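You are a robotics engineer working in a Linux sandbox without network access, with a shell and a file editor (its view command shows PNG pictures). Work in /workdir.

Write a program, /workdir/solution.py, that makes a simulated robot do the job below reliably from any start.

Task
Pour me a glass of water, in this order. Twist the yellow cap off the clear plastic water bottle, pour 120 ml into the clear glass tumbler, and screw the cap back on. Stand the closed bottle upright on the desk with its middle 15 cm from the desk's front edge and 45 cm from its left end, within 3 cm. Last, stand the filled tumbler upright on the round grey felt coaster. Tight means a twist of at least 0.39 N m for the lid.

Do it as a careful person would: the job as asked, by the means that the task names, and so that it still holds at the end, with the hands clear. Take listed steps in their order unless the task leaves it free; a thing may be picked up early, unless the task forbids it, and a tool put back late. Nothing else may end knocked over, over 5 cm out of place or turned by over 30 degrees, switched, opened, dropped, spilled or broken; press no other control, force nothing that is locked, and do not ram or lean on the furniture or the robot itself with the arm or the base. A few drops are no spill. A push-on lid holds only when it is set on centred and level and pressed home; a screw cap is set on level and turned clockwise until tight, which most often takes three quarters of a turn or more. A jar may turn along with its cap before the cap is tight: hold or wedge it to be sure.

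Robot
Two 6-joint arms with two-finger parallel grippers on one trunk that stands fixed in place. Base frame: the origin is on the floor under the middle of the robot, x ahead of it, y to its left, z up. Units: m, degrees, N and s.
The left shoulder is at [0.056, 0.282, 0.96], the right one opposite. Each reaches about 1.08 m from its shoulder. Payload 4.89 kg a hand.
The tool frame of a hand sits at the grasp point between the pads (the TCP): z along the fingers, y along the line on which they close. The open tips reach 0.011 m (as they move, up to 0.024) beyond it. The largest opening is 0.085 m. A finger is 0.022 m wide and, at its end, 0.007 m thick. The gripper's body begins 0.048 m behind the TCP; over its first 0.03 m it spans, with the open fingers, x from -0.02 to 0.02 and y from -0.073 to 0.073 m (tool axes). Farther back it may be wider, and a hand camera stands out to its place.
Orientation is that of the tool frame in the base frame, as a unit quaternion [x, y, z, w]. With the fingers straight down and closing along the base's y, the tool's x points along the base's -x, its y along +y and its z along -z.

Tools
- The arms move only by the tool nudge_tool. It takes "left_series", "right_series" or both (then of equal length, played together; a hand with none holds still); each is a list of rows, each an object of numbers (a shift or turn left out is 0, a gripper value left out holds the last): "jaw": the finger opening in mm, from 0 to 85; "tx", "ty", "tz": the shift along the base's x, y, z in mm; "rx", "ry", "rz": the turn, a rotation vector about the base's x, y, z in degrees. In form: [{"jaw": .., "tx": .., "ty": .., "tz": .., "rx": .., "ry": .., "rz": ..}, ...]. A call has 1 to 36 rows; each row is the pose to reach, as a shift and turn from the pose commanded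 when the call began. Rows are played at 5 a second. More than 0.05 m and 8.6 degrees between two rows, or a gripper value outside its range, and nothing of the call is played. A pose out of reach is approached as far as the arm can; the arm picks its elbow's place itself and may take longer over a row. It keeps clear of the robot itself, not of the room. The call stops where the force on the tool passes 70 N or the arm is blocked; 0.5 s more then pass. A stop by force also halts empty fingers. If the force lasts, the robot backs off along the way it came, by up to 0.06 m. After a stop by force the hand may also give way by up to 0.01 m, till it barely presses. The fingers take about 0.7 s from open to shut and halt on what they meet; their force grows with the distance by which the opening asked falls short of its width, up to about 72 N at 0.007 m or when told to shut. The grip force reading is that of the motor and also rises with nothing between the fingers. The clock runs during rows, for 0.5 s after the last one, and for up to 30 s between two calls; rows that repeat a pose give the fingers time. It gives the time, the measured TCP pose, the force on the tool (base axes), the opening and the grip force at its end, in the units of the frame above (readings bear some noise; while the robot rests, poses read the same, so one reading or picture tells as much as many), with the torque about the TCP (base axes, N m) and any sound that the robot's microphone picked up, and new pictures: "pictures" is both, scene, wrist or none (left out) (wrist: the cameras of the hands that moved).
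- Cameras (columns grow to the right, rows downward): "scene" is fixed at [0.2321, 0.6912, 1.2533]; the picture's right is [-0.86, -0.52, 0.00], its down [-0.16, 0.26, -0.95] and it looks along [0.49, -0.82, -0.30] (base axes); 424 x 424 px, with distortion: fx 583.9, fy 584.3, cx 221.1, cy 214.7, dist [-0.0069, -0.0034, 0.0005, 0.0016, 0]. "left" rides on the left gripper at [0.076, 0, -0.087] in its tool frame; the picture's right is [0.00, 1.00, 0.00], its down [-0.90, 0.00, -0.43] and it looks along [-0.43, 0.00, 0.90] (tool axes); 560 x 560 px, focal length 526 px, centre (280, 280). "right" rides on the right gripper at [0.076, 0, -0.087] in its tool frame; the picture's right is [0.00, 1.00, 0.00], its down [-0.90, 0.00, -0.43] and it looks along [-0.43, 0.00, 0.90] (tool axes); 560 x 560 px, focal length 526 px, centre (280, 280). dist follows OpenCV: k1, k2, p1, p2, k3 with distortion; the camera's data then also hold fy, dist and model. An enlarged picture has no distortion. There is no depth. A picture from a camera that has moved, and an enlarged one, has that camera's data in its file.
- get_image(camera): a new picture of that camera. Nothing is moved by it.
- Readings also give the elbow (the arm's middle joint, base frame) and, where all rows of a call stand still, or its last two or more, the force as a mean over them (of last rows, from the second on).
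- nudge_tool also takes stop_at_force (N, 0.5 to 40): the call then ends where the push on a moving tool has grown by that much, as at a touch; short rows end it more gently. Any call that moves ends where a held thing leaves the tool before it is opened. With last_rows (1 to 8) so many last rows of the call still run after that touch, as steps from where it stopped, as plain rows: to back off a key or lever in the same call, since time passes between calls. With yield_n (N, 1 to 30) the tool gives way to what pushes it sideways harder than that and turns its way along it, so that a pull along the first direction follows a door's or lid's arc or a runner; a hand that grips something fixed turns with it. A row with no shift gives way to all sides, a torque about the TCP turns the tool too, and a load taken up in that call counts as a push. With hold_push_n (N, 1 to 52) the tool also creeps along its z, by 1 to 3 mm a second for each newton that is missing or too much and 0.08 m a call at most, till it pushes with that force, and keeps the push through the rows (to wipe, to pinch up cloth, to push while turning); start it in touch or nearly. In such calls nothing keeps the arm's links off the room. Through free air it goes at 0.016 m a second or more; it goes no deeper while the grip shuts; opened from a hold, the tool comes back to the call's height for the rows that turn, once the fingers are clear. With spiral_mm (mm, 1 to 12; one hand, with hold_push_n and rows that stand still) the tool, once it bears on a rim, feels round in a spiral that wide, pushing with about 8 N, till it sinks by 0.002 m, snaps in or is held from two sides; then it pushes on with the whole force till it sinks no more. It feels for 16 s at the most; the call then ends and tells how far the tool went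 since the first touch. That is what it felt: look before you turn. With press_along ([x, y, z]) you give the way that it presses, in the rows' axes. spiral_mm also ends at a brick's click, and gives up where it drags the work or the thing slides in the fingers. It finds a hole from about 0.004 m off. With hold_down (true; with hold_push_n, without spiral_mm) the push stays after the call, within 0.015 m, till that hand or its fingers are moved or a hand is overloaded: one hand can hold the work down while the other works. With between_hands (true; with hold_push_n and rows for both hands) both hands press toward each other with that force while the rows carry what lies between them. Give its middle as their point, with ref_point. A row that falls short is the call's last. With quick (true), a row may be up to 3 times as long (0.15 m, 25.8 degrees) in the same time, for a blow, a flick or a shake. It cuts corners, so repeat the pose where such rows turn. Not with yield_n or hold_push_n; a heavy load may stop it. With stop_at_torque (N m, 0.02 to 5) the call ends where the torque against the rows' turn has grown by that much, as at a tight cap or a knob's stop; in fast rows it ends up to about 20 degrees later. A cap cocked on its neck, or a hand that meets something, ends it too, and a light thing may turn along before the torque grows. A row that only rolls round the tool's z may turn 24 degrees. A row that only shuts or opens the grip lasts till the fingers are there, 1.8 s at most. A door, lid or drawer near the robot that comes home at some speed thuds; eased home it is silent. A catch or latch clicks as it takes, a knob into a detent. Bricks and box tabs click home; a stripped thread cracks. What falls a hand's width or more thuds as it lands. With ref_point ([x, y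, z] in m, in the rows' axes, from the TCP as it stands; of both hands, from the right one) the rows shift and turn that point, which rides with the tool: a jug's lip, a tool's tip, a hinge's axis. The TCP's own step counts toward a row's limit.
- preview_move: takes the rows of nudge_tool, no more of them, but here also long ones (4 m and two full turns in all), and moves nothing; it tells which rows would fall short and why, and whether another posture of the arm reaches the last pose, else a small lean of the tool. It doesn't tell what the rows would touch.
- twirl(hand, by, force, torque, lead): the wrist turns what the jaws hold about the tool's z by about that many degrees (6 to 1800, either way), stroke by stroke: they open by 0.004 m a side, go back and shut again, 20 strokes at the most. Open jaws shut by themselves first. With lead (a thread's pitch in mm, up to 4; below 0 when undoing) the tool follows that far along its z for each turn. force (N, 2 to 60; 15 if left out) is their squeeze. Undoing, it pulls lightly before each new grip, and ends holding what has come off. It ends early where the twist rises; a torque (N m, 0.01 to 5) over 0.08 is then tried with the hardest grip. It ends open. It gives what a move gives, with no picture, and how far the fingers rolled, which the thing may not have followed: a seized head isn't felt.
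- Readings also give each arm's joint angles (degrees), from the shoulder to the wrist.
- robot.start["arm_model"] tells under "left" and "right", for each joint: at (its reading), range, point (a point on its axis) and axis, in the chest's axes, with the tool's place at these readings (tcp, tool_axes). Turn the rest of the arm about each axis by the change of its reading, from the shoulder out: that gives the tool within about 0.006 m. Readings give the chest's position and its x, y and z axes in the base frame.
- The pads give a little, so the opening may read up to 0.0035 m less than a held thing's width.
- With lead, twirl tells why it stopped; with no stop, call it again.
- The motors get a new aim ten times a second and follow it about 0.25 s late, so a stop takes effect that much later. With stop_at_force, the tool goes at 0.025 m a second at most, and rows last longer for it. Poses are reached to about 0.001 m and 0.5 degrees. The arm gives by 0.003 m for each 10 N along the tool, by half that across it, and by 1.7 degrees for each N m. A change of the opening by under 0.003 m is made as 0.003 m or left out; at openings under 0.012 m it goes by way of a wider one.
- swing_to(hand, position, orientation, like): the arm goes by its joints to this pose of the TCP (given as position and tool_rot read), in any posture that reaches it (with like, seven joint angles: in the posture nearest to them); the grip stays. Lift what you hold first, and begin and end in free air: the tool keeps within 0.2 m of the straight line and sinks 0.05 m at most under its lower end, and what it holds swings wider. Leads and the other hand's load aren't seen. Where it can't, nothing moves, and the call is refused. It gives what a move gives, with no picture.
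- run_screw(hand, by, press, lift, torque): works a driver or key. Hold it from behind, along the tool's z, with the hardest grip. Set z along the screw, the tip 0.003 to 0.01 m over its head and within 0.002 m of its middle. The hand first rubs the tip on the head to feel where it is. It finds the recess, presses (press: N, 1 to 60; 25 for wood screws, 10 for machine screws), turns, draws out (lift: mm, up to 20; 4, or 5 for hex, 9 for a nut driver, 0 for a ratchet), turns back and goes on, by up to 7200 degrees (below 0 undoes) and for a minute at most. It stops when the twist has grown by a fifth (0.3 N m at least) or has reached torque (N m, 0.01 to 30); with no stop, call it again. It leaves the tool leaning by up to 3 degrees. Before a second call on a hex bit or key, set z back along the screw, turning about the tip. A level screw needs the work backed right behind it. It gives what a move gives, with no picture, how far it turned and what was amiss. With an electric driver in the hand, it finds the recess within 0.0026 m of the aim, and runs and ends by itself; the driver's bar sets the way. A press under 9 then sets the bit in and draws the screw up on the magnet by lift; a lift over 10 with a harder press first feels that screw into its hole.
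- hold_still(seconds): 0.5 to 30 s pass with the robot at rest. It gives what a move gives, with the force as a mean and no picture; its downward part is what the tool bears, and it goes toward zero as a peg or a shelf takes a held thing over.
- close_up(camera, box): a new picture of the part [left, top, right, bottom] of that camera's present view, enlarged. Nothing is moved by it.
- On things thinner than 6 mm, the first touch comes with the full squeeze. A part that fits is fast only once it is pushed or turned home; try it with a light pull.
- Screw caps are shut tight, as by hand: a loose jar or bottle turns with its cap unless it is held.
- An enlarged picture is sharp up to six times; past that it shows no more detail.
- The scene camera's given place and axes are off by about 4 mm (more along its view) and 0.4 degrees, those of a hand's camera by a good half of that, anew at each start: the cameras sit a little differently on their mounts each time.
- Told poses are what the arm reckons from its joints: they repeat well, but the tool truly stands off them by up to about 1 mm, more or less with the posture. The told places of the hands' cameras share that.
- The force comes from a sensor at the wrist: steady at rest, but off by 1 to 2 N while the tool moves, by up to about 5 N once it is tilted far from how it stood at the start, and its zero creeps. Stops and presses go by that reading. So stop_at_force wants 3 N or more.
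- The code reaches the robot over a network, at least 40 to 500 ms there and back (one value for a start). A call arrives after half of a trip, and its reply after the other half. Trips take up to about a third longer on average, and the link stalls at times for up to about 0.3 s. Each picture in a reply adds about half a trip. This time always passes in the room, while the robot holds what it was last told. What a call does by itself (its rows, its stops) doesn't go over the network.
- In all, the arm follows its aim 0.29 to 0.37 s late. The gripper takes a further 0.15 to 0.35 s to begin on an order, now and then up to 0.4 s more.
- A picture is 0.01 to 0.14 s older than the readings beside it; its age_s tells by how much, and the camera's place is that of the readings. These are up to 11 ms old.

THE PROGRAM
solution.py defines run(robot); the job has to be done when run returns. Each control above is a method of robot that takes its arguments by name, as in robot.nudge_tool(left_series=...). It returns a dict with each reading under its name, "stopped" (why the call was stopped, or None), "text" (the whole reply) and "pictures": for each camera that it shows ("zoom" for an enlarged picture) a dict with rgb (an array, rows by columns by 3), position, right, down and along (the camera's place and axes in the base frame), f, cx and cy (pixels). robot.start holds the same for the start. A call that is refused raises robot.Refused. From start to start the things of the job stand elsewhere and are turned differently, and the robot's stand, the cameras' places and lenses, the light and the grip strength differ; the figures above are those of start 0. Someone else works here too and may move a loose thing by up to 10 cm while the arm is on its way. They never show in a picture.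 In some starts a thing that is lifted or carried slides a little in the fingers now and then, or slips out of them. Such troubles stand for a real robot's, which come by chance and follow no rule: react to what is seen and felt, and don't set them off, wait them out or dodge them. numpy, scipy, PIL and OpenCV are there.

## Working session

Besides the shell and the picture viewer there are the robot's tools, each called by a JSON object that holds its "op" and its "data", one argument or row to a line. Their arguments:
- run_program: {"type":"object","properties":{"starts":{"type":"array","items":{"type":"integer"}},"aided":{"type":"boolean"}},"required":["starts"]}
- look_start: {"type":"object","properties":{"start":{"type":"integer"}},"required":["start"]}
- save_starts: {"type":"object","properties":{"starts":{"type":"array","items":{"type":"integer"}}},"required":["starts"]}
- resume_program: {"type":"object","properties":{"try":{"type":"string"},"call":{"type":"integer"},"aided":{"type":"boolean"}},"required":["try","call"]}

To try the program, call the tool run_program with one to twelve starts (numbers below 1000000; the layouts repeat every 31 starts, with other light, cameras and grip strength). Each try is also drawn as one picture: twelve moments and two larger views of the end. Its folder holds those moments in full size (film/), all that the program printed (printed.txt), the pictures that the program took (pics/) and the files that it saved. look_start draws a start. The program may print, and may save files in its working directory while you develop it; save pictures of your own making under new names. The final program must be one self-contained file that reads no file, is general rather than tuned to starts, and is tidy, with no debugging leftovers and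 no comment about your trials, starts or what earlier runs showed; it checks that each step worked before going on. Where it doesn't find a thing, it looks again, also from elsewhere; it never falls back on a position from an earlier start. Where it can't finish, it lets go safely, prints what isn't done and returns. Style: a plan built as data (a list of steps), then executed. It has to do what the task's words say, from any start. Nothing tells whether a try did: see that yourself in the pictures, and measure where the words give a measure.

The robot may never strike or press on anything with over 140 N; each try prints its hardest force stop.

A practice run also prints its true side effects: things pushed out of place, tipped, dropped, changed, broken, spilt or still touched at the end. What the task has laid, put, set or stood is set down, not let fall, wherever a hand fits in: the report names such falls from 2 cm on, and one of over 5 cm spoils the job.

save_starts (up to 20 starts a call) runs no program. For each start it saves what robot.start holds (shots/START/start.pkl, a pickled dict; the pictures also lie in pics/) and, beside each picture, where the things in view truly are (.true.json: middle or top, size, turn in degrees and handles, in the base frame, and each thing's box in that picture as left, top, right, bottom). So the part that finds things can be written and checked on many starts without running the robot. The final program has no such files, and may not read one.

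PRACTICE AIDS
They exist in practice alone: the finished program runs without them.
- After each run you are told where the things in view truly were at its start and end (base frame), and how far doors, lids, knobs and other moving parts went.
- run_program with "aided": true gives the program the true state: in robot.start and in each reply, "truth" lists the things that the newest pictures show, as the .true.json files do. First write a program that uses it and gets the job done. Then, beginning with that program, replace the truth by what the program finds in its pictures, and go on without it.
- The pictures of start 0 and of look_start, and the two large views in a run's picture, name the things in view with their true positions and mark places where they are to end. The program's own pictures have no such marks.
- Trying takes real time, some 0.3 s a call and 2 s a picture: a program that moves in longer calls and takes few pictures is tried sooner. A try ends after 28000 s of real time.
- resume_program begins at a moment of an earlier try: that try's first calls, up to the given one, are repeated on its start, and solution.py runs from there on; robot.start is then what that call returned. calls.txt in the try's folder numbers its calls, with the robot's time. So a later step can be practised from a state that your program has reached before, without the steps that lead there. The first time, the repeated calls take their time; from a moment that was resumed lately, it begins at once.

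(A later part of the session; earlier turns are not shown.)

{"op": "run_program", "data": {
  "starts": [0,5,6,8],
  "aided": true
}}

```text
start 0: the program ran to its end; ended at 218 s after 128 calls; force stops 0; side effects: water bottle is still touched; picture: runs/013_start0/film.png
truly, at the start (base frame, m): water bottle middle [0.716, 0.21, 0.856], turned -105.0 degrees; tumbler middle [0.838, -0.045, 0.796], turned 95.0 degrees; desk front strip top [0.81, -0.55, 0.75], turned -90.0 degrees; grey felt coaster middle [0.885, -0.181, 0.752], turned 83.0 degrees; lid middle [0.716, 0.21, 0.96], turned -105.0 degrees
truly, at the end (base frame, m): water bottle middle [0.732, 0.061, 0.857], turned -115.0 degrees; tumbler middle [0.839, -0.045, 0.796], turned 96.0 degrees; desk front strip top [0.81, -0.55, 0.75], turned -90.0 degrees; grey felt coaster middle [0.885, -0.181, 0.752], turned 83.0 degrees; lid middle [0.732, -0.3, 0.756], turned 25.0 degrees; mobile phone middle [1.083, -0.227, 0.758], turned -92.0 degrees; pen middle [1.06, 0.11, 0.755], turned -10.0 degrees; control key middle [1.11, -0.311, 0.778], slid to -0.0 (shut 0.0, open 0.004); remote battery cover middle [1.118, -0.133, 0.754], slid to 0.0 (shut 0.0, open 0.05); remote timer button middle [1.127, -0.147, 0.772], slid to -0.0 (shut 0.0, open 0.002); menu key middle [1.11, -0.334, 0.778], slid to -0.0 (shut 0.0, open 0.004); alt key middle [1.11, -0.358, 0.778], slid to -0.0 (shut 0.0, open 0.004); remote sleep button middle [1.134, -0.129, 0.772], slid to -0.0 (shut 0.0, open 0.002); wooden wrist rest middle [1.043, -0.45, 0.762], turned -90.0 degrees; shift key middle [1.129, -0.32, 0.78], slid to -0.0 (shut 0.0, open 0.004); remote swing button middle [1.146, -0.154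, 0.772], slid to -0.0 (shut 0.0, open 0.002)
truly, parts that move: remote battery cover slides from 0 (shut) to 50 (open) mm: 0 at the start, 0 to 0 on the way, 0 at the end; remote sleep button slides from 0 (shut) to 2 (open) mm: -0 at the start, -0 to -0 on the way, -0 at the end; control key slides from 0 (shut) to 4 (open) mm: -0 at the start, -0 to -0 on the way, -0 at the end; menu key slides from 0 (shut) to 4 (open) mm: -0 at the start, -0 to -0 on the way, -0 at the end; alt key slides from 0 (shut) to 4 (open) mm: -0 at the start, -0 to -0 on the way, -0 at the end; shift key slides from 0 (shut) to 4 (open) mm: -0 at the start, -0 to -0 on the way, -0 at the end; space bar slides from 0 (shut) to 4 (open) mm: -0 at the start, -0 to -0 on the way, -0 at the end; z key slides from 0 (shut) to 4 (open) mm: -0 at the start, -0 to -0 on the way, -0 at the end
weighed 124.36289500509682
gauge 158.15229305633287
Done.

start 5: the program ran to its end; ended at 274 s after 134 calls; force stops 0; side effects: spilled 345 ml or g; water bottle is still touched; something was spilt; picture: runs/013_start5/film.png
truly, at the start (base frame, m): water bottle middle [0.81, 0.089, 0.856], turned -11.0 degrees; tumbler middle [0.814, -0.084, 0.796], turned -81.0 degrees; desk front strip top [0.81, -0.55, 0.75], turned -90.0 degrees; grey felt coaster middle [0.84, -0.326, 0.752], turned 99.0 degrees; lid middle [0.81, 0.089, 0.96], turned -11.0 degrees
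truly, at the end (base frame, m): water bottle middle [0.735, 0.061, 0.857], turned -13.0 degrees; tumbler middle [0.886, -0.069, 0.796], turned -80.0 degrees; desk front strip top [0.81, -0.55, 0.75], turned -90.0 degrees; grey felt coaster middle [0.84, -0.326, 0.752], turned 99.0 degrees; lid middle [0.736, -0.3, 0.756], turned 128.0 degrees; phone charging plug middle [0.963, -0.259, 0.753], turned -98.0 degrees; pen middle [1.06, 0.11, 0.755], turned -10.0 degrees; mobile phone middle [1.083, -0.227, 0.758], turned -92.0 degrees; wooden wrist rest middle [1.043, -0.45, 0.762], turned -90.0 degrees; control key middle [1.11, -0.311, 0.778], slid to -0.0 (shut 0.0, open 0.004); menu key middle [1.11, -0.334, 0.778], slid to -0.0 (shut 0.0, open 0.004); alt key middle [1.11, -0.358, 0.778], slid to -0.0 (shut 0.0, open 0.004); shift key middle [1.129, -0.32, 0.78], slid to -0.0 (shut 0.0, open 0.004); teaspoon middle [1.08, 0.27, 0.757], turned -78.0 degrees; remote timer button middle [1.127, -0.147, 0.772], slid to -0.0 (shut 0.0, open 0.002); remote battery cover middle [1.118, -0.133, 0.754], slid to 0.0 (shut 0.0, open 0.05)
truly, parts that move: remote battery cover slides from 0 (shut) to 50 (open) mm: 0 at the start, 0 to 0 on the way, 0 at the end; remote sleep button slides from 0 (shut) to 2 (open) mm: -0 at the start, -0 to -0 on the way, -0 at the end; remote timer button slides from 0 (shut) to 2 (open) mm: -0 at the start, -0 to -0 on the way, -0 at the end; remote fan button slides from 0 (shut) to 2 (open) mm: -0 at the start, -0 to -0 on the way, -0 at the end; remote swing button slides from 0 (shut) to 2 (open) mm: -0 at the start, -0 to -0 on the way, -0 at the end; remote plus button slides from 0 (shut) to 2 (open) mm: -0 at the start, -0 to -0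 on the way, -0 at the end; remote minus button slides from 0 (shut) to 2 (open) mm: -0 at the start, -0 to -0 on the way, -0 at the end; control key slides from 0 (shut) to 4 (open) mm: -0 at the start, -0 to -0 on the way, -0 at the end
weighed -11.213047910295616
gauge 114.51582747474531
Done.

start 6: the program ran to its end; ended at 230 s after 134 calls; force stops 0; side effects: water bottle is still touched; picture: runs/013_start6/film.png
truly, at the start (base frame, m): water bottle middle [0.865, 0.095, 0.856], turned -91.0 degrees; tumbler middle [0.787, -0.071, 0.796], turned 111.0 degrees; grey felt coaster middle [0.677, -0.178, 0.752], turned -7.0 degrees; lid middle [0.865, 0.095, 0.96], turned -91.0 degrees
truly, at the end (base frame, m): water bottle middle [0.723, 0.06, 0.857], turned -97.0 degrees; tumbler middle [0.788, -0.07, 0.796], turned 111.0 degrees; grey felt coaster middle [0.677, -0.178, 0.752], turned -7.0 degrees; lid middle [0.688, -0.299, 0.756], turned 43.0 degrees; phone charging plug middle [0.913, -0.259, 0.753], turned -98.0 degrees; pen middle [1.01, 0.11, 0.755], turned -10.0 degrees; mobile phone middle [1.033, -0.226, 0.758], turned -91.0 degrees; teaspoon middle [1.03, 0.27, 0.757], turned -78.0 degrees; remote timer button middle [1.077, -0.147, 0.772], slid to -0.0 (shut 0.0, open 0.002); remote battery cover middle [1.068, -0.133, 0.754], slid to 0.0 (shut 0.0, open 0.05); remote sleep button middle [1.084, -0.129, 0.772], slid to -0.0 (shut 0.0, open 0.002); remote swing button middle [1.096, -0.154, 0.772], slid to -0.0 (shut 0.0, open 0.002); remote fan button middle [1.103, -0.136, 0.772], slid to -0.0 (shut 0.0, open 0.002); remote minus button middle [1.114, -0.161, 0.772], slid to -0.0 (shut 0.0, open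 0.002); air conditioner remote middle [1.116, -0.152, 0.762], turned -111.0 degrees; remote plus button middle [1.121, -0.143, 0.772], slid to -0.0 (shut 0.0, open 0.002)
truly, parts that move: remote battery cover slides from 0 (shut) to 50 (open) mm: 0 at the start, 0 to 0 on the way, 0 at the end; remote sleep button slides from 0 (shut) to 2 (open) mm: -0 at the start, -0 to -0 on the way, -0 at the end; remote timer button slides from 0 (shut) to 2 (open) mm: -0 at the start, -0 to -0 on the way, -0 at the end; remote fan button slides from 0 (shut) to 2 (open) mm: -0 at the start, -0 to -0 on the way, -0 at the end; remote swing button slides from 0 (shut) to 2 (open) mm: -0 at the start, -0 to -0 on the way, -0 at the end; remote plus button slides from 0 (shut) to 2 (open) mm: -0 at the start, -0 to -0 on the way, -0 at the end; remote minus button slides from 0 (shut) to 2 (open) mm: -0 at the start, -0 to -0 on the way, -0 at the end; backtick key slides from 0 (shut) to 4 (open) mm: -0 at the start, -0 to -0 on the way, -0 at the end
weighed 122.32415902140676
gauge 134.96518988946323
Done.

start 8: the program ran to its end; ended at 233 s after 129 calls; force stops 0; side effects: water bottle is still touched; picture: runs/013_start8/film.png
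truly, at the start (base frame, m): water bottle middle [0.907, 0.213, 0.856], turned 100.0 degrees; tumbler middle [0.832, -0.148, 0.796], turned 42.0 degrees; grey felt coaster middle [0.861, -0.297, 0.752], turned 113.0 degrees; lid middle [0.907, 0.213, 0.96], turned 100.0 degrees
truly, at the end (base frame, m): water bottle middle [0.771, -0.019, 0.858], turned 74.0 degrees; tumbler middle [0.833, -0.147, 0.796], turned 43.0 degrees; grey felt coaster middle [0.861, -0.297, 0.752], turned 113.0 degrees; lid middle [0.741, -0.3, 0.756], turned -133.0 degrees; pen middle [1.06, 0.01, 0.755], turned -10.0 degrees; mobile phone middle [1.083, -0.327, 0.758], turned -92.0 degrees; teaspoon middle [1.08, 0.17, 0.757], turned -78.0 degrees; remote battery cover middle [1.118, -0.233, 0.754], slid to 0.0 (shut 0.0, open 0.05); remote timer button middle [1.127, -0.247, 0.772], slid to -0.0 (shut 0.0, open 0.002); remote sleep button middle [1.134, -0.229, 0.772], slid to -0.0 (shut 0.0, open 0.002); remote swing button middle [1.146, -0.254, 0.772], slid to -0.0 (shut 0.0, open 0.002); remote fan button middle [1.153, -0.236, 0.772], slid to -0.0 (shut 0.0, open 0.002); remote minus button middle [1.164, -0.261, 0.772], slid to -0.0 (shut 0.0, open 0.002); air conditioner remote middle [1.166, -0.252, 0.762], turned -111.0 degrees; remote plus button middle [1.171, -0.243, 0.772], slid to -0.0 (shut 0.0, open 0.002); remote mode button middle [1.183, -0.269, 0.772], slid to -0.0 (shut 0.0, open 0.002)
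truly, parts that move: remote sleep button slides from 0 (shut) to 2 (open) mm: -0 at the start, -0 to -0 on the way, -0 at the end; remote timer button slides from 0 (shut) to 2 (open) mm: -0 at the start, -0 to -0 on the way, -0 at the end; remote fan button slides from 0 (shut) to 2 (open) mm: -0 at the start, -0 to -0 on the way, -0 at the end; remote swing button slides from 0 (shut) to 2 (open) mm: -0 at the start, -0 to -0 on the way, -0 at the end; remote battery cover slides from 0 (shut) to 50 (open) mm: 0 at the start, 0 to 0 on the way, 0 at the end; remote minus button slides from 0 (shut) to 2 (open) mm: -0 at the start, -0 to -0 on the way, -0 at the end; remote plus button slides from 0 (shut) to 2 (open) mm: -0 at the start, -0 to -0 on the way, -0 at the end; remote mode button slides from 0 (shut) to 2 (open) mm: -0 at the start, -0 to -0 on the way, -0 at the end
weighed 113.14984709480125
gauge 123.44998410523692
Done.
```

```bash
cd /workdir; ls; ls runs | tail -20; wc -l src/*.py; ls dev
```

```text
dev
pics
runs
shots
solution.py
src
start0
008_start14
008_start15
008_start9
009_start0
010_start0
010_start1
010_start13
010_start24
011_start0
011_start1
011_start2
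011_start3
012_start4
012_start5
012_start6
012_start7
013_start0
013_start5
013_start6
013_start8
  128 src/a_head.py
  350 src/b_vision.py
  230 src/c_room.py
  168 src/d_arm.py
  466 src/e_job.py
 1342 total
build.sh
calib.py
capslide.py
e1.py
e2.py
e3.py
e4.py
e5.py
e6.py
kin.py
lib.py
lv.py
mock.py
mont.py
p1.py
p2.py
p3.py
sum.sh
t1.py
t10.py
t11.py
t12.py
t2.py
t3.py
t4.py
t5.py
t6.py
t7.py
t7b.py
t8.py
t9.py
t9b.py
trace.py
tv.py
vis.py
weigh.py
```

```bash
cd /workdir; cat src/a_head.py src/b_vision.py
```

```text
"""Pour a glass of water with two arms.

The left hand holds the bottle from the side. The right hand turns the cap, watches the
water level with its camera and carries the tumbler. Lengths are in metres, angles in
degrees and volumes in millilitres.
"""
from collections import namedtuple
from functools import lru_cache
from itertools import chain, islice

import cv2
import numpy as np
from scipy.optimize import least_squares
from scipy.spatial.transform import Rotation

# What is asked for.
POUR_ML = 120.0
FROM_FRONT, FROM_LEFT = 0.15, 0.45
TIGHT_NM = 0.39

# The things; heights count from each thing's foot.
DESK_Z = 0.75
CLEAR_DEPTH, EDGE_ROUNDING = 0.27, 0.003
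COASTER_R, COASTER_H = 0.048, 0.005
GLASS_H, GLASS_FLOOR, GLASS_RIM_H = 0.092, 0.0103, 0.0907
GLASS_FOOT_R, GLASS_TOP_R, GLASS_RIM_R, GLASS_FLOOR_R = 0.0346, 0.0396, 0.0384, 0.0328
GLASS_FLARE = 0.055
BOTTLE_R, BOTTLE_H, LIP_R = 0.032, 0.213, 0.012
BOTTLE_PROFILE = ((0.0, 0.138, 0.188, BOTTLE_H), (BOTTLE_R, BOTTLE_R, 0.013, 0.013))
CAP_R, CAP_LOW, CAP_TOP = 0.0157, 0.2033, 0.2163
RING_LOW, RING_TOP = 0.1970, 0.2015

THINGS = ("bottle", "coaster", "tumbler")
ON_BOTTLE, IN_HAND, DROPPED = "on the bottle", "in the hand", "on the desk"
SIZES = {"bottle": (BOTTLE_R, CAP_TOP), "tumbler": (GLASS_TOP_R, GLASS_H)}

# The arms. A pose is x, y, z, heading, dip and roll; at roll 0 the camera is on top.
BASES = {"left": np.array([0.06, 0.42, 0.96]), "right": np.array([0.06, -0.42, 0.96])}
SIDES = {"left": 1.0, "right": -1.0}
UPPER_ARM, FOREARM, WRIST_ASIDE, WRIST_LINK, HAND_LENGTH, REACH = 0.425, 0.392, 0.134, 0.1, 0.242, 0.803
CAMERA_AT = np.array([0.0757, 0.0, -0.0873])
CAMERA_AXES = np.array([[0.0, 1.0, 0.0], [-0.9028, 0.0, -0.43], [-0.43, 0.0, 0.9028]]).T
OPEN = 0.085
RESTS = {"left": (0.5, 0.33, 1.15, -5, 25, 0), "right": (0.5, -0.33, 1.15, 0, 90, 180)}
POSTURES = {"left": (0, 0, 0, 110, 20, -70, 0), "right": (0, 0, 0, 90, 90, 90, 0)}
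LOOKOUTS = (
    {"left": ((0.52, 0.12, 1.15, 0, 30, 0), (0.52, 0.38, 1.15, 0, 30, 0)),
     "right": ((0.68, -0.10, 1.2, 0, 90, 180), (0.68, -0.36, 1.2, 0, 90, 180))},
    {"left": ((0.62, 0.05, 1.1, -15, 25, 0), (0.64, 0.3, 1.1, -10, 25, 0)),
     "right": ((0.7, 0.0, 1.12, 20, 75, 180), (0.72, -0.25, 1.12, 0, 75, 180))},
)
TRAVEL, LIFT = 0.31, 0.02
SQUEEZE = 0.0075
CAP_GRIP_H, CAP_SEAT_H, CAP_WIDTH, THREAD_PITCH = 0.222, 0.225, 0.0312, 0.003
FIRST_ROLL, LAST_ROLL = 12, 348

# A grip's approach lists how far back, how high and how dipped the hand is at each look.
Grip = namedtuple("Grip", "hand thing height dip roll width approach")
BOTTLE_GRIP = Grip("left", "bottle", 0.09, 0, 0, 0.0632, ((0.17, TRAVEL, 15), (0.08, 0.15, 0), (0.0, 0.15, 0)))
GLASS_GRIP = Grip("right", "tumbler", 0.066, 42, 180, 0.0772, ((0.13, TRAVEL, 75), (0.1, 0.15, 50), (0.075, 0.07, 42)))
SPARE_GRIP = Grip("left", "tumbler", 0.062, 15, 0, 0.0768, ((0.2, TRAVEL, 25), (0.13, 0.15, 15), (0.075, 0.066, 15)))
GRIPS = (BOTTLE_GRIP, GLASS_GRIP, SPARE_GRIP)

UP = np.array([0.0, 0.0, 1.0])


class Failed(Exception):
    """A step could not be done."""


# ---------------------------------------------------------------- geometry

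def turn(vector):
    return Rotation.from_rotvec(vector, degrees=True).as_matrix()


def turn_between(a, b):
    return Rotation.from_matrix(b @ a.T).as_rotvec(degrees=True)


def axes_of(poses):
    return Rotation.from_euler("ZYZ", np.asarray(poses)[..., 3:] + [0, 90, 180], degrees=True).as_matrix()


def dense(path, step=0.02, swing=5.0):
    """The poses along a path, no farther apart than step and swing."""
    path = np.array(path, float)
    poses = [path[:1]]
    for a, b in zip(path, path[1:]):
        count = max(np.linalg.norm((b - a)[:3]) / step, np.abs((b - a)[3:]).sum() / swing, 1)
        poses.append(np.linspace(a, b, int(np.ceil(count)) + 1)[1:])
    return np.vstack(poses)


def raised(pose, by):
    return np.add(pose, [0, 0, by, 0, 0, 0])


def toward(heading):
    return np.array([np.cos(np.radians(heading)), np.sin(np.radians(heading)), 0.0])


def bearing(vector):
    return float(np.degrees(np.arctan2(vector[1], vector[0])))


def at(place, height=0.0):
    """The point at this height over the desk."""
    return np.array([place[0], place[1], DESK_Z + height])


def apart(a, b):
    return float(np.hypot(a[0] - b[0], a[1] - b[1]))


def circle(count, first=0.0, last=360.0):
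    """Unit points of a level arc, and their tangents."""
    a = np.radians(first + (last - first) * (np.arange(count) + 0.5) / count)
    return np.c_[np.cos(a), np.sin(a), 0 * a], np.c_[-np.sin(a), np.cos(a), 0 * a]


def grid(*axes):
    return np.stack(np.meshgrid(*axes, indexing="ij"), -1).reshape(-1, len(axes))


def around(reach, step):
    return step * np.arange(-round(reach / step), round(reach / step) + 1)


# ---------------------------------------------------------------- seeing

class View:
    """A picture with its camera."""

    def __init__(self, rgb, position, axes, f, centre):
        self.rgb, self.position, self.axes, self.f = rgb, position, axes, f
        self.centre = np.array(centre, float)
        self.grey = rgb.astype(np.float32).mean(2)
        self.fields = {}

    @classmethod
    def of(cls, picture, shift):
        """The view of a hand's picture; shift corrects the camera's place, in tool axes."""
        axes = np.column_stack([picture[name] for name in ("right", "down", "along")])
        return cls(picture["rgb"], picture["position"], axes, picture["f"], (picture["cx"], picture["cy"])).shifted(shift)

    def in_tool(self, shift):
        """The same picture, seen in the frame of the tool that carries the camera."""
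        return View(self.rgb, CAMERA_AT + shift, CAMERA_AXES, self.f, self.centre)

    def project(self, points):
        local = (points - self.position) @ self.axes
        return self.centre + self.f * local[..., :2] / np.maximum(local[..., 2:], 1e-3)

    def ray(self, pixel):
        return self.axes @ np.r_[(np.asarray(pixel) - self.centre) / self.f, 1.0]

    def shifted(self, shift):
        """The same view with its camera's place corrected by a shift in tool axes."""
        return View(self.rgb, self.position + self.axes @ CAMERA_AXES.T @ shift, self.axes, self.f, self.centre)

    def box(self, point, reach):
        """The square of the picture that holds everything within reach of a point."""
        size = len(self.rgb)
        half = min(reach * self.f / np.linalg.norm(point - self.position), size / 2)
        middle = np.clip(self.project(point), half, size - half)
        return [int(value) for value in np.r_[middle - half, middle + half]]

    def read(self, image, pixels, outside=0.0):
        flat = pixels.reshape(-1, pixels.shape[-2], 2).astype(np.float32) - 0.5
        parts = [cv2.remap(image, flat[i:i + 30000], None, cv2.INTER_LINEAR, borderValue=(outside,) * 3)
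                 for i in range(0, len(flat), 30000)]
        return np.concatenate(parts).reshape(pixels.shape[:-1] + image.shape[2:])

    def brightness(self, blur=1.0):
        return np.log(cv2.GaussianBlur(self.grey, (0, 0), blur) + 15.0)

    def edge_field(self, spread, floor):
        """The doubled-angle direction of the gradient, faded where it is no more than grain."""
        if (spread, floor) not in self.fields:
            image = self.brightness()
            gx, gy = cv2.Sobel(image, cv2.CV_32F, 1, 0), cv2.Sobel(image, cv2.CV_32F, 0, 1)
            power = gx * gx + gy * gy
            power += floor ** 2 * np.median(power) + 1e-9
            field = np.dstack([(gx * gx - gy * gy) / power, 2 * gx * gy / power])
            self.fields[spread, floor] = cv2.GaussianBlur(field, (0, 0), spread)
        return self.fields[spread, floor]

    def edge_match(self, points, tangents, spread, floor=2.5):
        """How well the picture's edges run along the given curve points, from -1 to 1."""
        pixels = self.project(points)
        t = self.project(points + 1e-3 * tangents) - pixels
        tx, ty = t[..., 0], t[..., 1]
        field = self.read(self.edge_field(spread, floor), pixels)
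        return -(field[..., 0] * (tx * tx - ty * ty) + field[..., 1] * 2 * tx * ty) / (tx * tx + ty * ty + 1e-12)


def camera_shift(views):
    """How far a hand's camera sits off its told place, from the side faces of the open fingers."""
    along, across = np.linspace(-0.018, 0.008, 20), np.linspace(0.0452, 0.0497, 10)
    inner = np.array([[0.011, side * 0.0447, z] for side in (1, -1) for z in along])
    outer = np.array([[0.011, side * 0.0502, z] for side in (1, -1) for z in along])
    tip = np.array([[0.011, side * y, 0.0100] for side in (1, -1) for y in across])
    points = np.vstack([inner, outer, tip])
    tangents = np.array([UP] * 80 + [[0.0, 1.0, 0.0]] * 20)
    outward = np.sign(inner * [0, 1, 0]) * 0.0006
    views = [view.in_tool(np.zeros(3)) for view in views]
    best = np.zeros(3)
    for reach, step, spread in ((0.007, 0.0007, 1.4), (0.001, 0.0002, 0.7)):
        shifts = best + grid(*[around(reach, step)] * 3)[:, None]
        score = 0.0
        for view in views:
            image = view.brightness()
            rise = (view.read(image, view.project(inner + outward - shifts))
                    - view.read(image, view.project(inner - outward - shifts)))
            score += view.edge_match(points - shifts, tangents, spread, 8.0).mean(1) + 0.4 * np.tanh(rise / 0.3).mean(1)
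        best = shifts[score.argmax(), 0]
    return best


def desk_line(views, starts, way, span):
    """Distances from the start points, along way, at which the dark desk top ends."""
    steps = np.arange(0.0, span, 0.002)
    points = starts[:, None] + steps[:, None] * way
    found = np.full(len(starts), np.nan)
    for view in views:
        values = view.read(view.brightness(1.5), view.project(points), np.nan)
        for i, row in enumerate(values):
            seen = np.flatnonzero(np.isfinite(row))
            if len(seen) < 40:
                continue
            row = row[seen]
            total = np.r_[0.0, np.cumsum(row)]
            k = np.arange(10, len(row) - 10)
            rise = (total[k + 10] - 2 * total[k] + total[k - 10]) / 10
            beyond = (total[-1] - total[k]) / (len(row) - k) - total[k] / k
            best = np.argmax(np.minimum(rise, beyond))
            if min(rise[best], beyond[best]) > 0.25:
                found[i] = steps[seen[k[best]]]
    return found


def agreed(values, least):
    """The value on which at least so many of the measures agree, or None."""
    values = values[np.isfinite(values)]
    if len(values) < least:
        return None
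    near = np.abs(values[:, None] - values) < 0.006
    best = near[near.sum(1).argmax()]
    return float(np.median(values[best])) if best.sum() >= least else None


def find_desk(views):
    """The x of the desk's front edge and the y of its left end, or None."""
    ys = np.arange(-0.5, 0.5, 0.01)
    back = agreed(desk_line(views, np.c_[0 * ys + 0.9, ys, 0 * ys + DESK_Z], np.array([-1.0, 0, 0]), 0.45), 25)
    if back is None:
        return None
    front = 0.9 - back
    xs = front + np.arange(0.03, 0.22, 0.005)
    side = agreed(desk_line(views, np.c_[xs, 0 * xs + 0.25, 0 * xs + DESK_Z], np.array([0, 1.0, 0]), 0.5), 12)
    return None if side is None else (front + EDGE_ROUNDING, 0.25 + side)


def best_place(score, area, steps):
    """Coarse-to-fine search for the place (x, y) with the highest score(places, step)."""
    places = grid(np.arange(area[0], area[1], steps[0]), np.arange(area[2], area[3], steps[0]))
    for step, finer in zip(steps, steps[1:] + (None,)):
        values = np.concatenate([score(places[i:i + 4000], step) for i in range(0, len(places), 4000)])
        best = places[values.argmax()]
        if finer:
            places = best + grid(around(1.5 * step, finer), around(1.5 * step, finer))
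    return best, float(values.max())


def find_coaster(views, area):
    """The middle of a light disc of the coaster's size on the dark desk, or None."""
    rim = circle(36)[0]
    images = [view.brightness(1.5) for view in views]

    def score(places, step):
        middles = np.c_[places, np.full(len(places), DESK_Z + COASTER_H)][:, None]
        gap = 0.002 + step / 2
        values = []
        for view, image in zip(views, images):
            inside, outside = (view.read(image, view.project(middles + r * rim), np.nan)
                               for r in (COASTER_R - gap, COASTER_R + gap))
            values.append(np.nan_to_num(np.tanh((inside - outside) / 0.7)).mean(1))
        return np.max(values, 0) + 0.1 * np.mean(values, 0)

    place, value = best_place(score, area, (0.006, 0.002, 0.001))
    return place if value > 0.45 else None


def glass_match(view, feet, spread):
    """How well the outline of a tumbler standing at each of these foot points fits the picture."""
    ring, along = circle(48)
    way = (view.position - feet) * [1, 1, 0]
    distance = np.linalg.norm(way, axis=1, keepdims=True)
    way = way / distance
    across = np.cross(UP, way)
    feet = feet[:, None]
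    rim = view.edge_match(feet + GLASS_RIM_H * UP + GLASS_RIM_R * ring, along, spread).mean(1)
    floor = view.edge_match(feet + GLASS_FLOOR * UP + GLASS_FLOOR_R * ring[::2], along[::2], spread).mean(1)
    c, s = circle(12, -70, 70)[0][:, :2].T[..., None]
    foot = view.edge_match(feet + GLASS_FOOT_R * (c * way[:, None] + s * across[:, None]),
                           c * across[:, None] - s * way[:, None], spread).mean(1)
    heights = np.linspace(0.008, 0.084, 12)[:, None]
    lean = np.minimum((GLASS_FOOT_R + GLASS_FLARE * (view.position[2] - DESK_Z)) / distance, 1.0)
    sides = 0.0
    for side in (1, -1):
        out = (lean * way + side * np.sqrt(1 - lean ** 2) * across)[:, None]
        line = feet + (GLASS_FOOT_R - 0.0003 + GLASS_FLARE * heights) * out + heights * UP
        sides += view.edge_match(line, UP + GLASS_FLARE * out, spread).mean(1) / 2
    rings = 0.65 * rim + 0.2 * floor + 0.15 * foot
    return 0.35 * rings + 0.15 * sides + 0.5 * np.minimum(rings, sides + 0.1)


def find_glass(views, area, bottle, lift, expected):
    """The place of the tumbler, or None; the bottle's own outline is left out."""
    def score(places, step):
        feet = np.c_[places, np.full(len(places), DESK_Z + lift)]
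        values = []
        for view in views:
            pixels = step * view.f / np.linalg.norm(at(places.mean(0)) - view.position)
            values.append(glass_match(view, feet, max(0.8, round(0.8 * pixels) / 2)))
        return np.sort(values, 0)[-2:].mean(0) * (np.linalg.norm(places - bottle, axis=1) > 0.065)

    place, value = best_place(score, area, (0.004, 0.0015, 0.0005))
    note("glass", place, value)
    return place if value > (0.2 if apart(place, expected) < 0.006 else 0.27) else None


def glass_foot(view, place):
    """The foot point at which the tumbler's outline fits this one picture best."""
    foot = at(place)
    for reach, step, spread in ((0.005, 0.001, 2.5), (0.0015, 0.0003, 1.0)):
        feet = foot + grid(*[around(reach, step)] * 3)
        foot = feet[glass_match(view, feet, spread).argmax()]
    return foot


def yellow_patches(view):
    """The outlines (pixels) of the saturated yellow patches, largest first."""
    r, g, b = cv2.split(cv2.GaussianBlur(view.rgb.astype(np.float32), (0, 0), 0.8))
    yellow = np.minimum(r, 1.15 * g) - b
    mask = (yellow > 0.42 * (r + 12)) & (g > 0.55 * r) & (g < 1.12 * r) & (yellow > 22)
    count, labels, stats, _ = cv2.connectedComponentsWithStats(
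        cv2.morphologyEx(mask.astype(np.uint8), cv2.MORPH_CLOSE, np.ones((7, 7), np.uint8)))
    patches = []
    for k in sorted(range(1, count), key=lambda k: -stats[k, 4])[:8]:
        if stats[k, 4] > 60:
            own = (labels == k) & mask
            near = cv2.dilate(own.astype(np.uint8), np.ones((3, 3), np.uint8)) > 0
            strong = near & (yellow > 0.45 * cv2.dilate(yellow, np.ones((7, 7), np.uint8)))
            rows, columns = np.nonzero(strong if strong.any() else own)
            patches.append(cv2.convexHull(np.c_[columns, rows].astype(np.float32))[:, 0] + 0.5)
    return patches


def fit_outline(view, outline, shape, start, weights, sides=(0.0, 360.0)):
    """Fit the convex outline of shape(parameters) to a patch; weights tie them to their start.

    Gives the parameters and the remaining misfit in metres."""
    ways = circle(32, *sides)[0][:, :2]
    extent = (outline @ ways.T).max(0) + 0.3

    def misfit(p):
        return (view.project(shape(p)) @ ways.T).max(0) - extent

    fit = least_squares(lambda p: np.r_[misfit(p), weights * (p - start)], start,
                        loss="soft_l1", x_scale=0.001, max_nfev=40).x
    scale = np.linalg.norm(shape(fit).mean(0) - view.position) / view.f
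    return fit, float(np.abs(misfit(fit)).mean() * scale)


def band(low, top, rounded=0.0):
    """Points on the edges of an upright band as wide as the cap."""
    ring = circle(48)[0]
    return np.vstack([CAP_R * ring + low * UP, CAP_R * ring + (top - rounded) * UP,
                      (CAP_R - 0.3 * rounded) * ring + (top - 0.3 * rounded) * UP, (CAP_R - rounded) * ring + top * UP])


def find_band(view, points, area, lift=0.0, sides=(0.0, 360.0)):
    """The foot point (x, y, z) under the yellow patch that has the shape of these points, or None."""
    found = []
    middle = points.mean(0)
    for outline in yellow_patches(view):
        low, high = outline.min(0), outline.max(0)
        if low.min() < 2 or high.max() > len(view.rgb) - 2:
            continue
        ray = view.ray((low + high) / 2)
        start = view.position + ray * 2 * CAP_R * view.f / max(high[0] - low[0], 1.0) - middle
        if abs(start[2] - DESK_Z - lift) > 0.08:
            continue
        start[2] = DESK_Z + lift
        foot, misfit = fit_outline(view, outline, lambda p: points + p, start, np.array([0, 0, 3000.0]), sides)
        inside = area[0] < foot[0] < area[1] and area[2] < foot[1] < area[3]
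        if inside and misfit < 0.0011 and abs(foot[2] - DESK_Z - lift) < 0.008:
            found.append((misfit, foot))
    return min(found, key=lambda item: item[0])[1] if found else None


def find_bottle(views, area, closed):
    """The place of the bottle from its cap and ring, or from the ring alone, or None."""
    points = band(RING_LOW, CAP_TOP, 0.0025) if closed else band(RING_LOW, RING_TOP)
    feet = [find_band(view, points, area) for view in views]
    feet = [foot[:2] for foot in feet if foot is not None]
    return np.median(feet, 0) if feet else None


def fit_patch(view, shape, weights, reach, sides):
    """The shifts, at most reach, with which shape(shifts) covers these sides of a yellow patch, or None."""
    start = np.zeros(len(weights))
    size = np.ptp(view.project(shape(start)), axis=0).max()
    fits = [fit_outline(view, outline, shape, start, np.array(weights), sides) for outline in yellow_patches(view)
            if np.ptp(outline, axis=0).max() > 0.7 * size]
    note("patch", fits)
    fits = [(misfit, shifts) for shifts, misfit in fits if misfit < 0.0015 and np.abs(shifts).max() < reach]
    return min(fits, key=lambda fit: fit[0])[1] if fits else None


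def cap_slide(view):
    """How far the held cap has slid into the hand, in a view in the tool's frame; None if it is gone."""
    points = (CAP_GRIP_H + 0.0015) * UP - band(CAP_LOW, CAP_TOP, 0.0025)
    shifts = fit_patch(view, lambda p: points - p[0] * UP, [30.0], 0.03, (55.0, 125.0))
    return None if shifts is None else shifts[0]


def neck_slide(view, middle, axes):
    """How far the ring of a tilted bottle is off, in the holding tool's axes, or None.

    middle is where the gripped point is thought to be. A slide along the bottle shows only from the side."""
    points = band(RING_LOW, RING_TOP)[:, ::-1] - [BOTTLE_GRIP.height, 0, 0]
    ring = middle + axes @ points.mean(0)
    bare = bearing(view.project(ring) - view.project(ring + 0.01 * axes[:, 0]))
    weights = [250.0 if axes[2, 0] > 0.5 else 1e5, 30.0]
    shifts = fit_patch(view, lambda p: middle + (points + [p[0], 0, p[1]]) @ axes.T, weights, 0.05, (bare - 70, bare + 70))
    return None if shifts is None else np.array([shifts[0], 0.0, shifts[1]])


class Gauge:
    """Reads the tumbler's content off its far wall, where the water begins as a lighter haze."""

    LEVELS = np.arange(0.003, 0.048, 0.0002)
    REFRACTION = 0.0015

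    def __init__(self, view, foot, empty):
        way = bearing(foot - view.position)
        radii = GLASS_FLOOR_R - self.REFRACTION + GLASS_FLARE * self.LEVELS
        self.foot = foot
        self.wall = (foot + radii[:, None, None] * circle(60, way - 55, way + 55)[0]
                     + (GLASS_FLOOR + self.LEVELS)[:, None, None] * UP)
        self.fit = glass_match(view, foot[None], 1.5)[0]
        self.blank = self.unroll(view) if empty else 0.0

    @staticmethod
    def volume(level):
        top = GLASS_FLOOR_R + GLASS_FLARE * level
        return 1e6 * np.pi * level * (GLASS_FLOOR_R ** 2 + GLASS_FLOOR_R * top + top ** 2) / 3

    def unroll(self, view):
        return view.read(view.brightness(0.8), view.project(self.wall))

    def in_place(self, view):
        return glass_match(view, self.foot[None], 1.5)[0] > 0.4 * self.fit

    def read(self, view):
        """The volume under the highest step from light to dark; 0 where no water shows."""
        step = np.r_[np.ones(8), 0, 0, 0, -np.ones(8)].astype(np.float32)[:, None] / 8
        drop = np.median(cv2.filter2D(self.unroll(view) - self.blank, -1, step), 1)
        steps = np.flatnonzero(drop > 0.055)
        note("level", drop.max())
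        if not len(steps):
            return 0.0
        near = slice(max(steps[-1] - 12, 0), steps[-1] + 4)
        weights = np.maximum(drop[near] - 0.6 * drop[near].max(), 0)
        return float(self.volume(np.average(self.LEVELS[near], weights=weights)))
```

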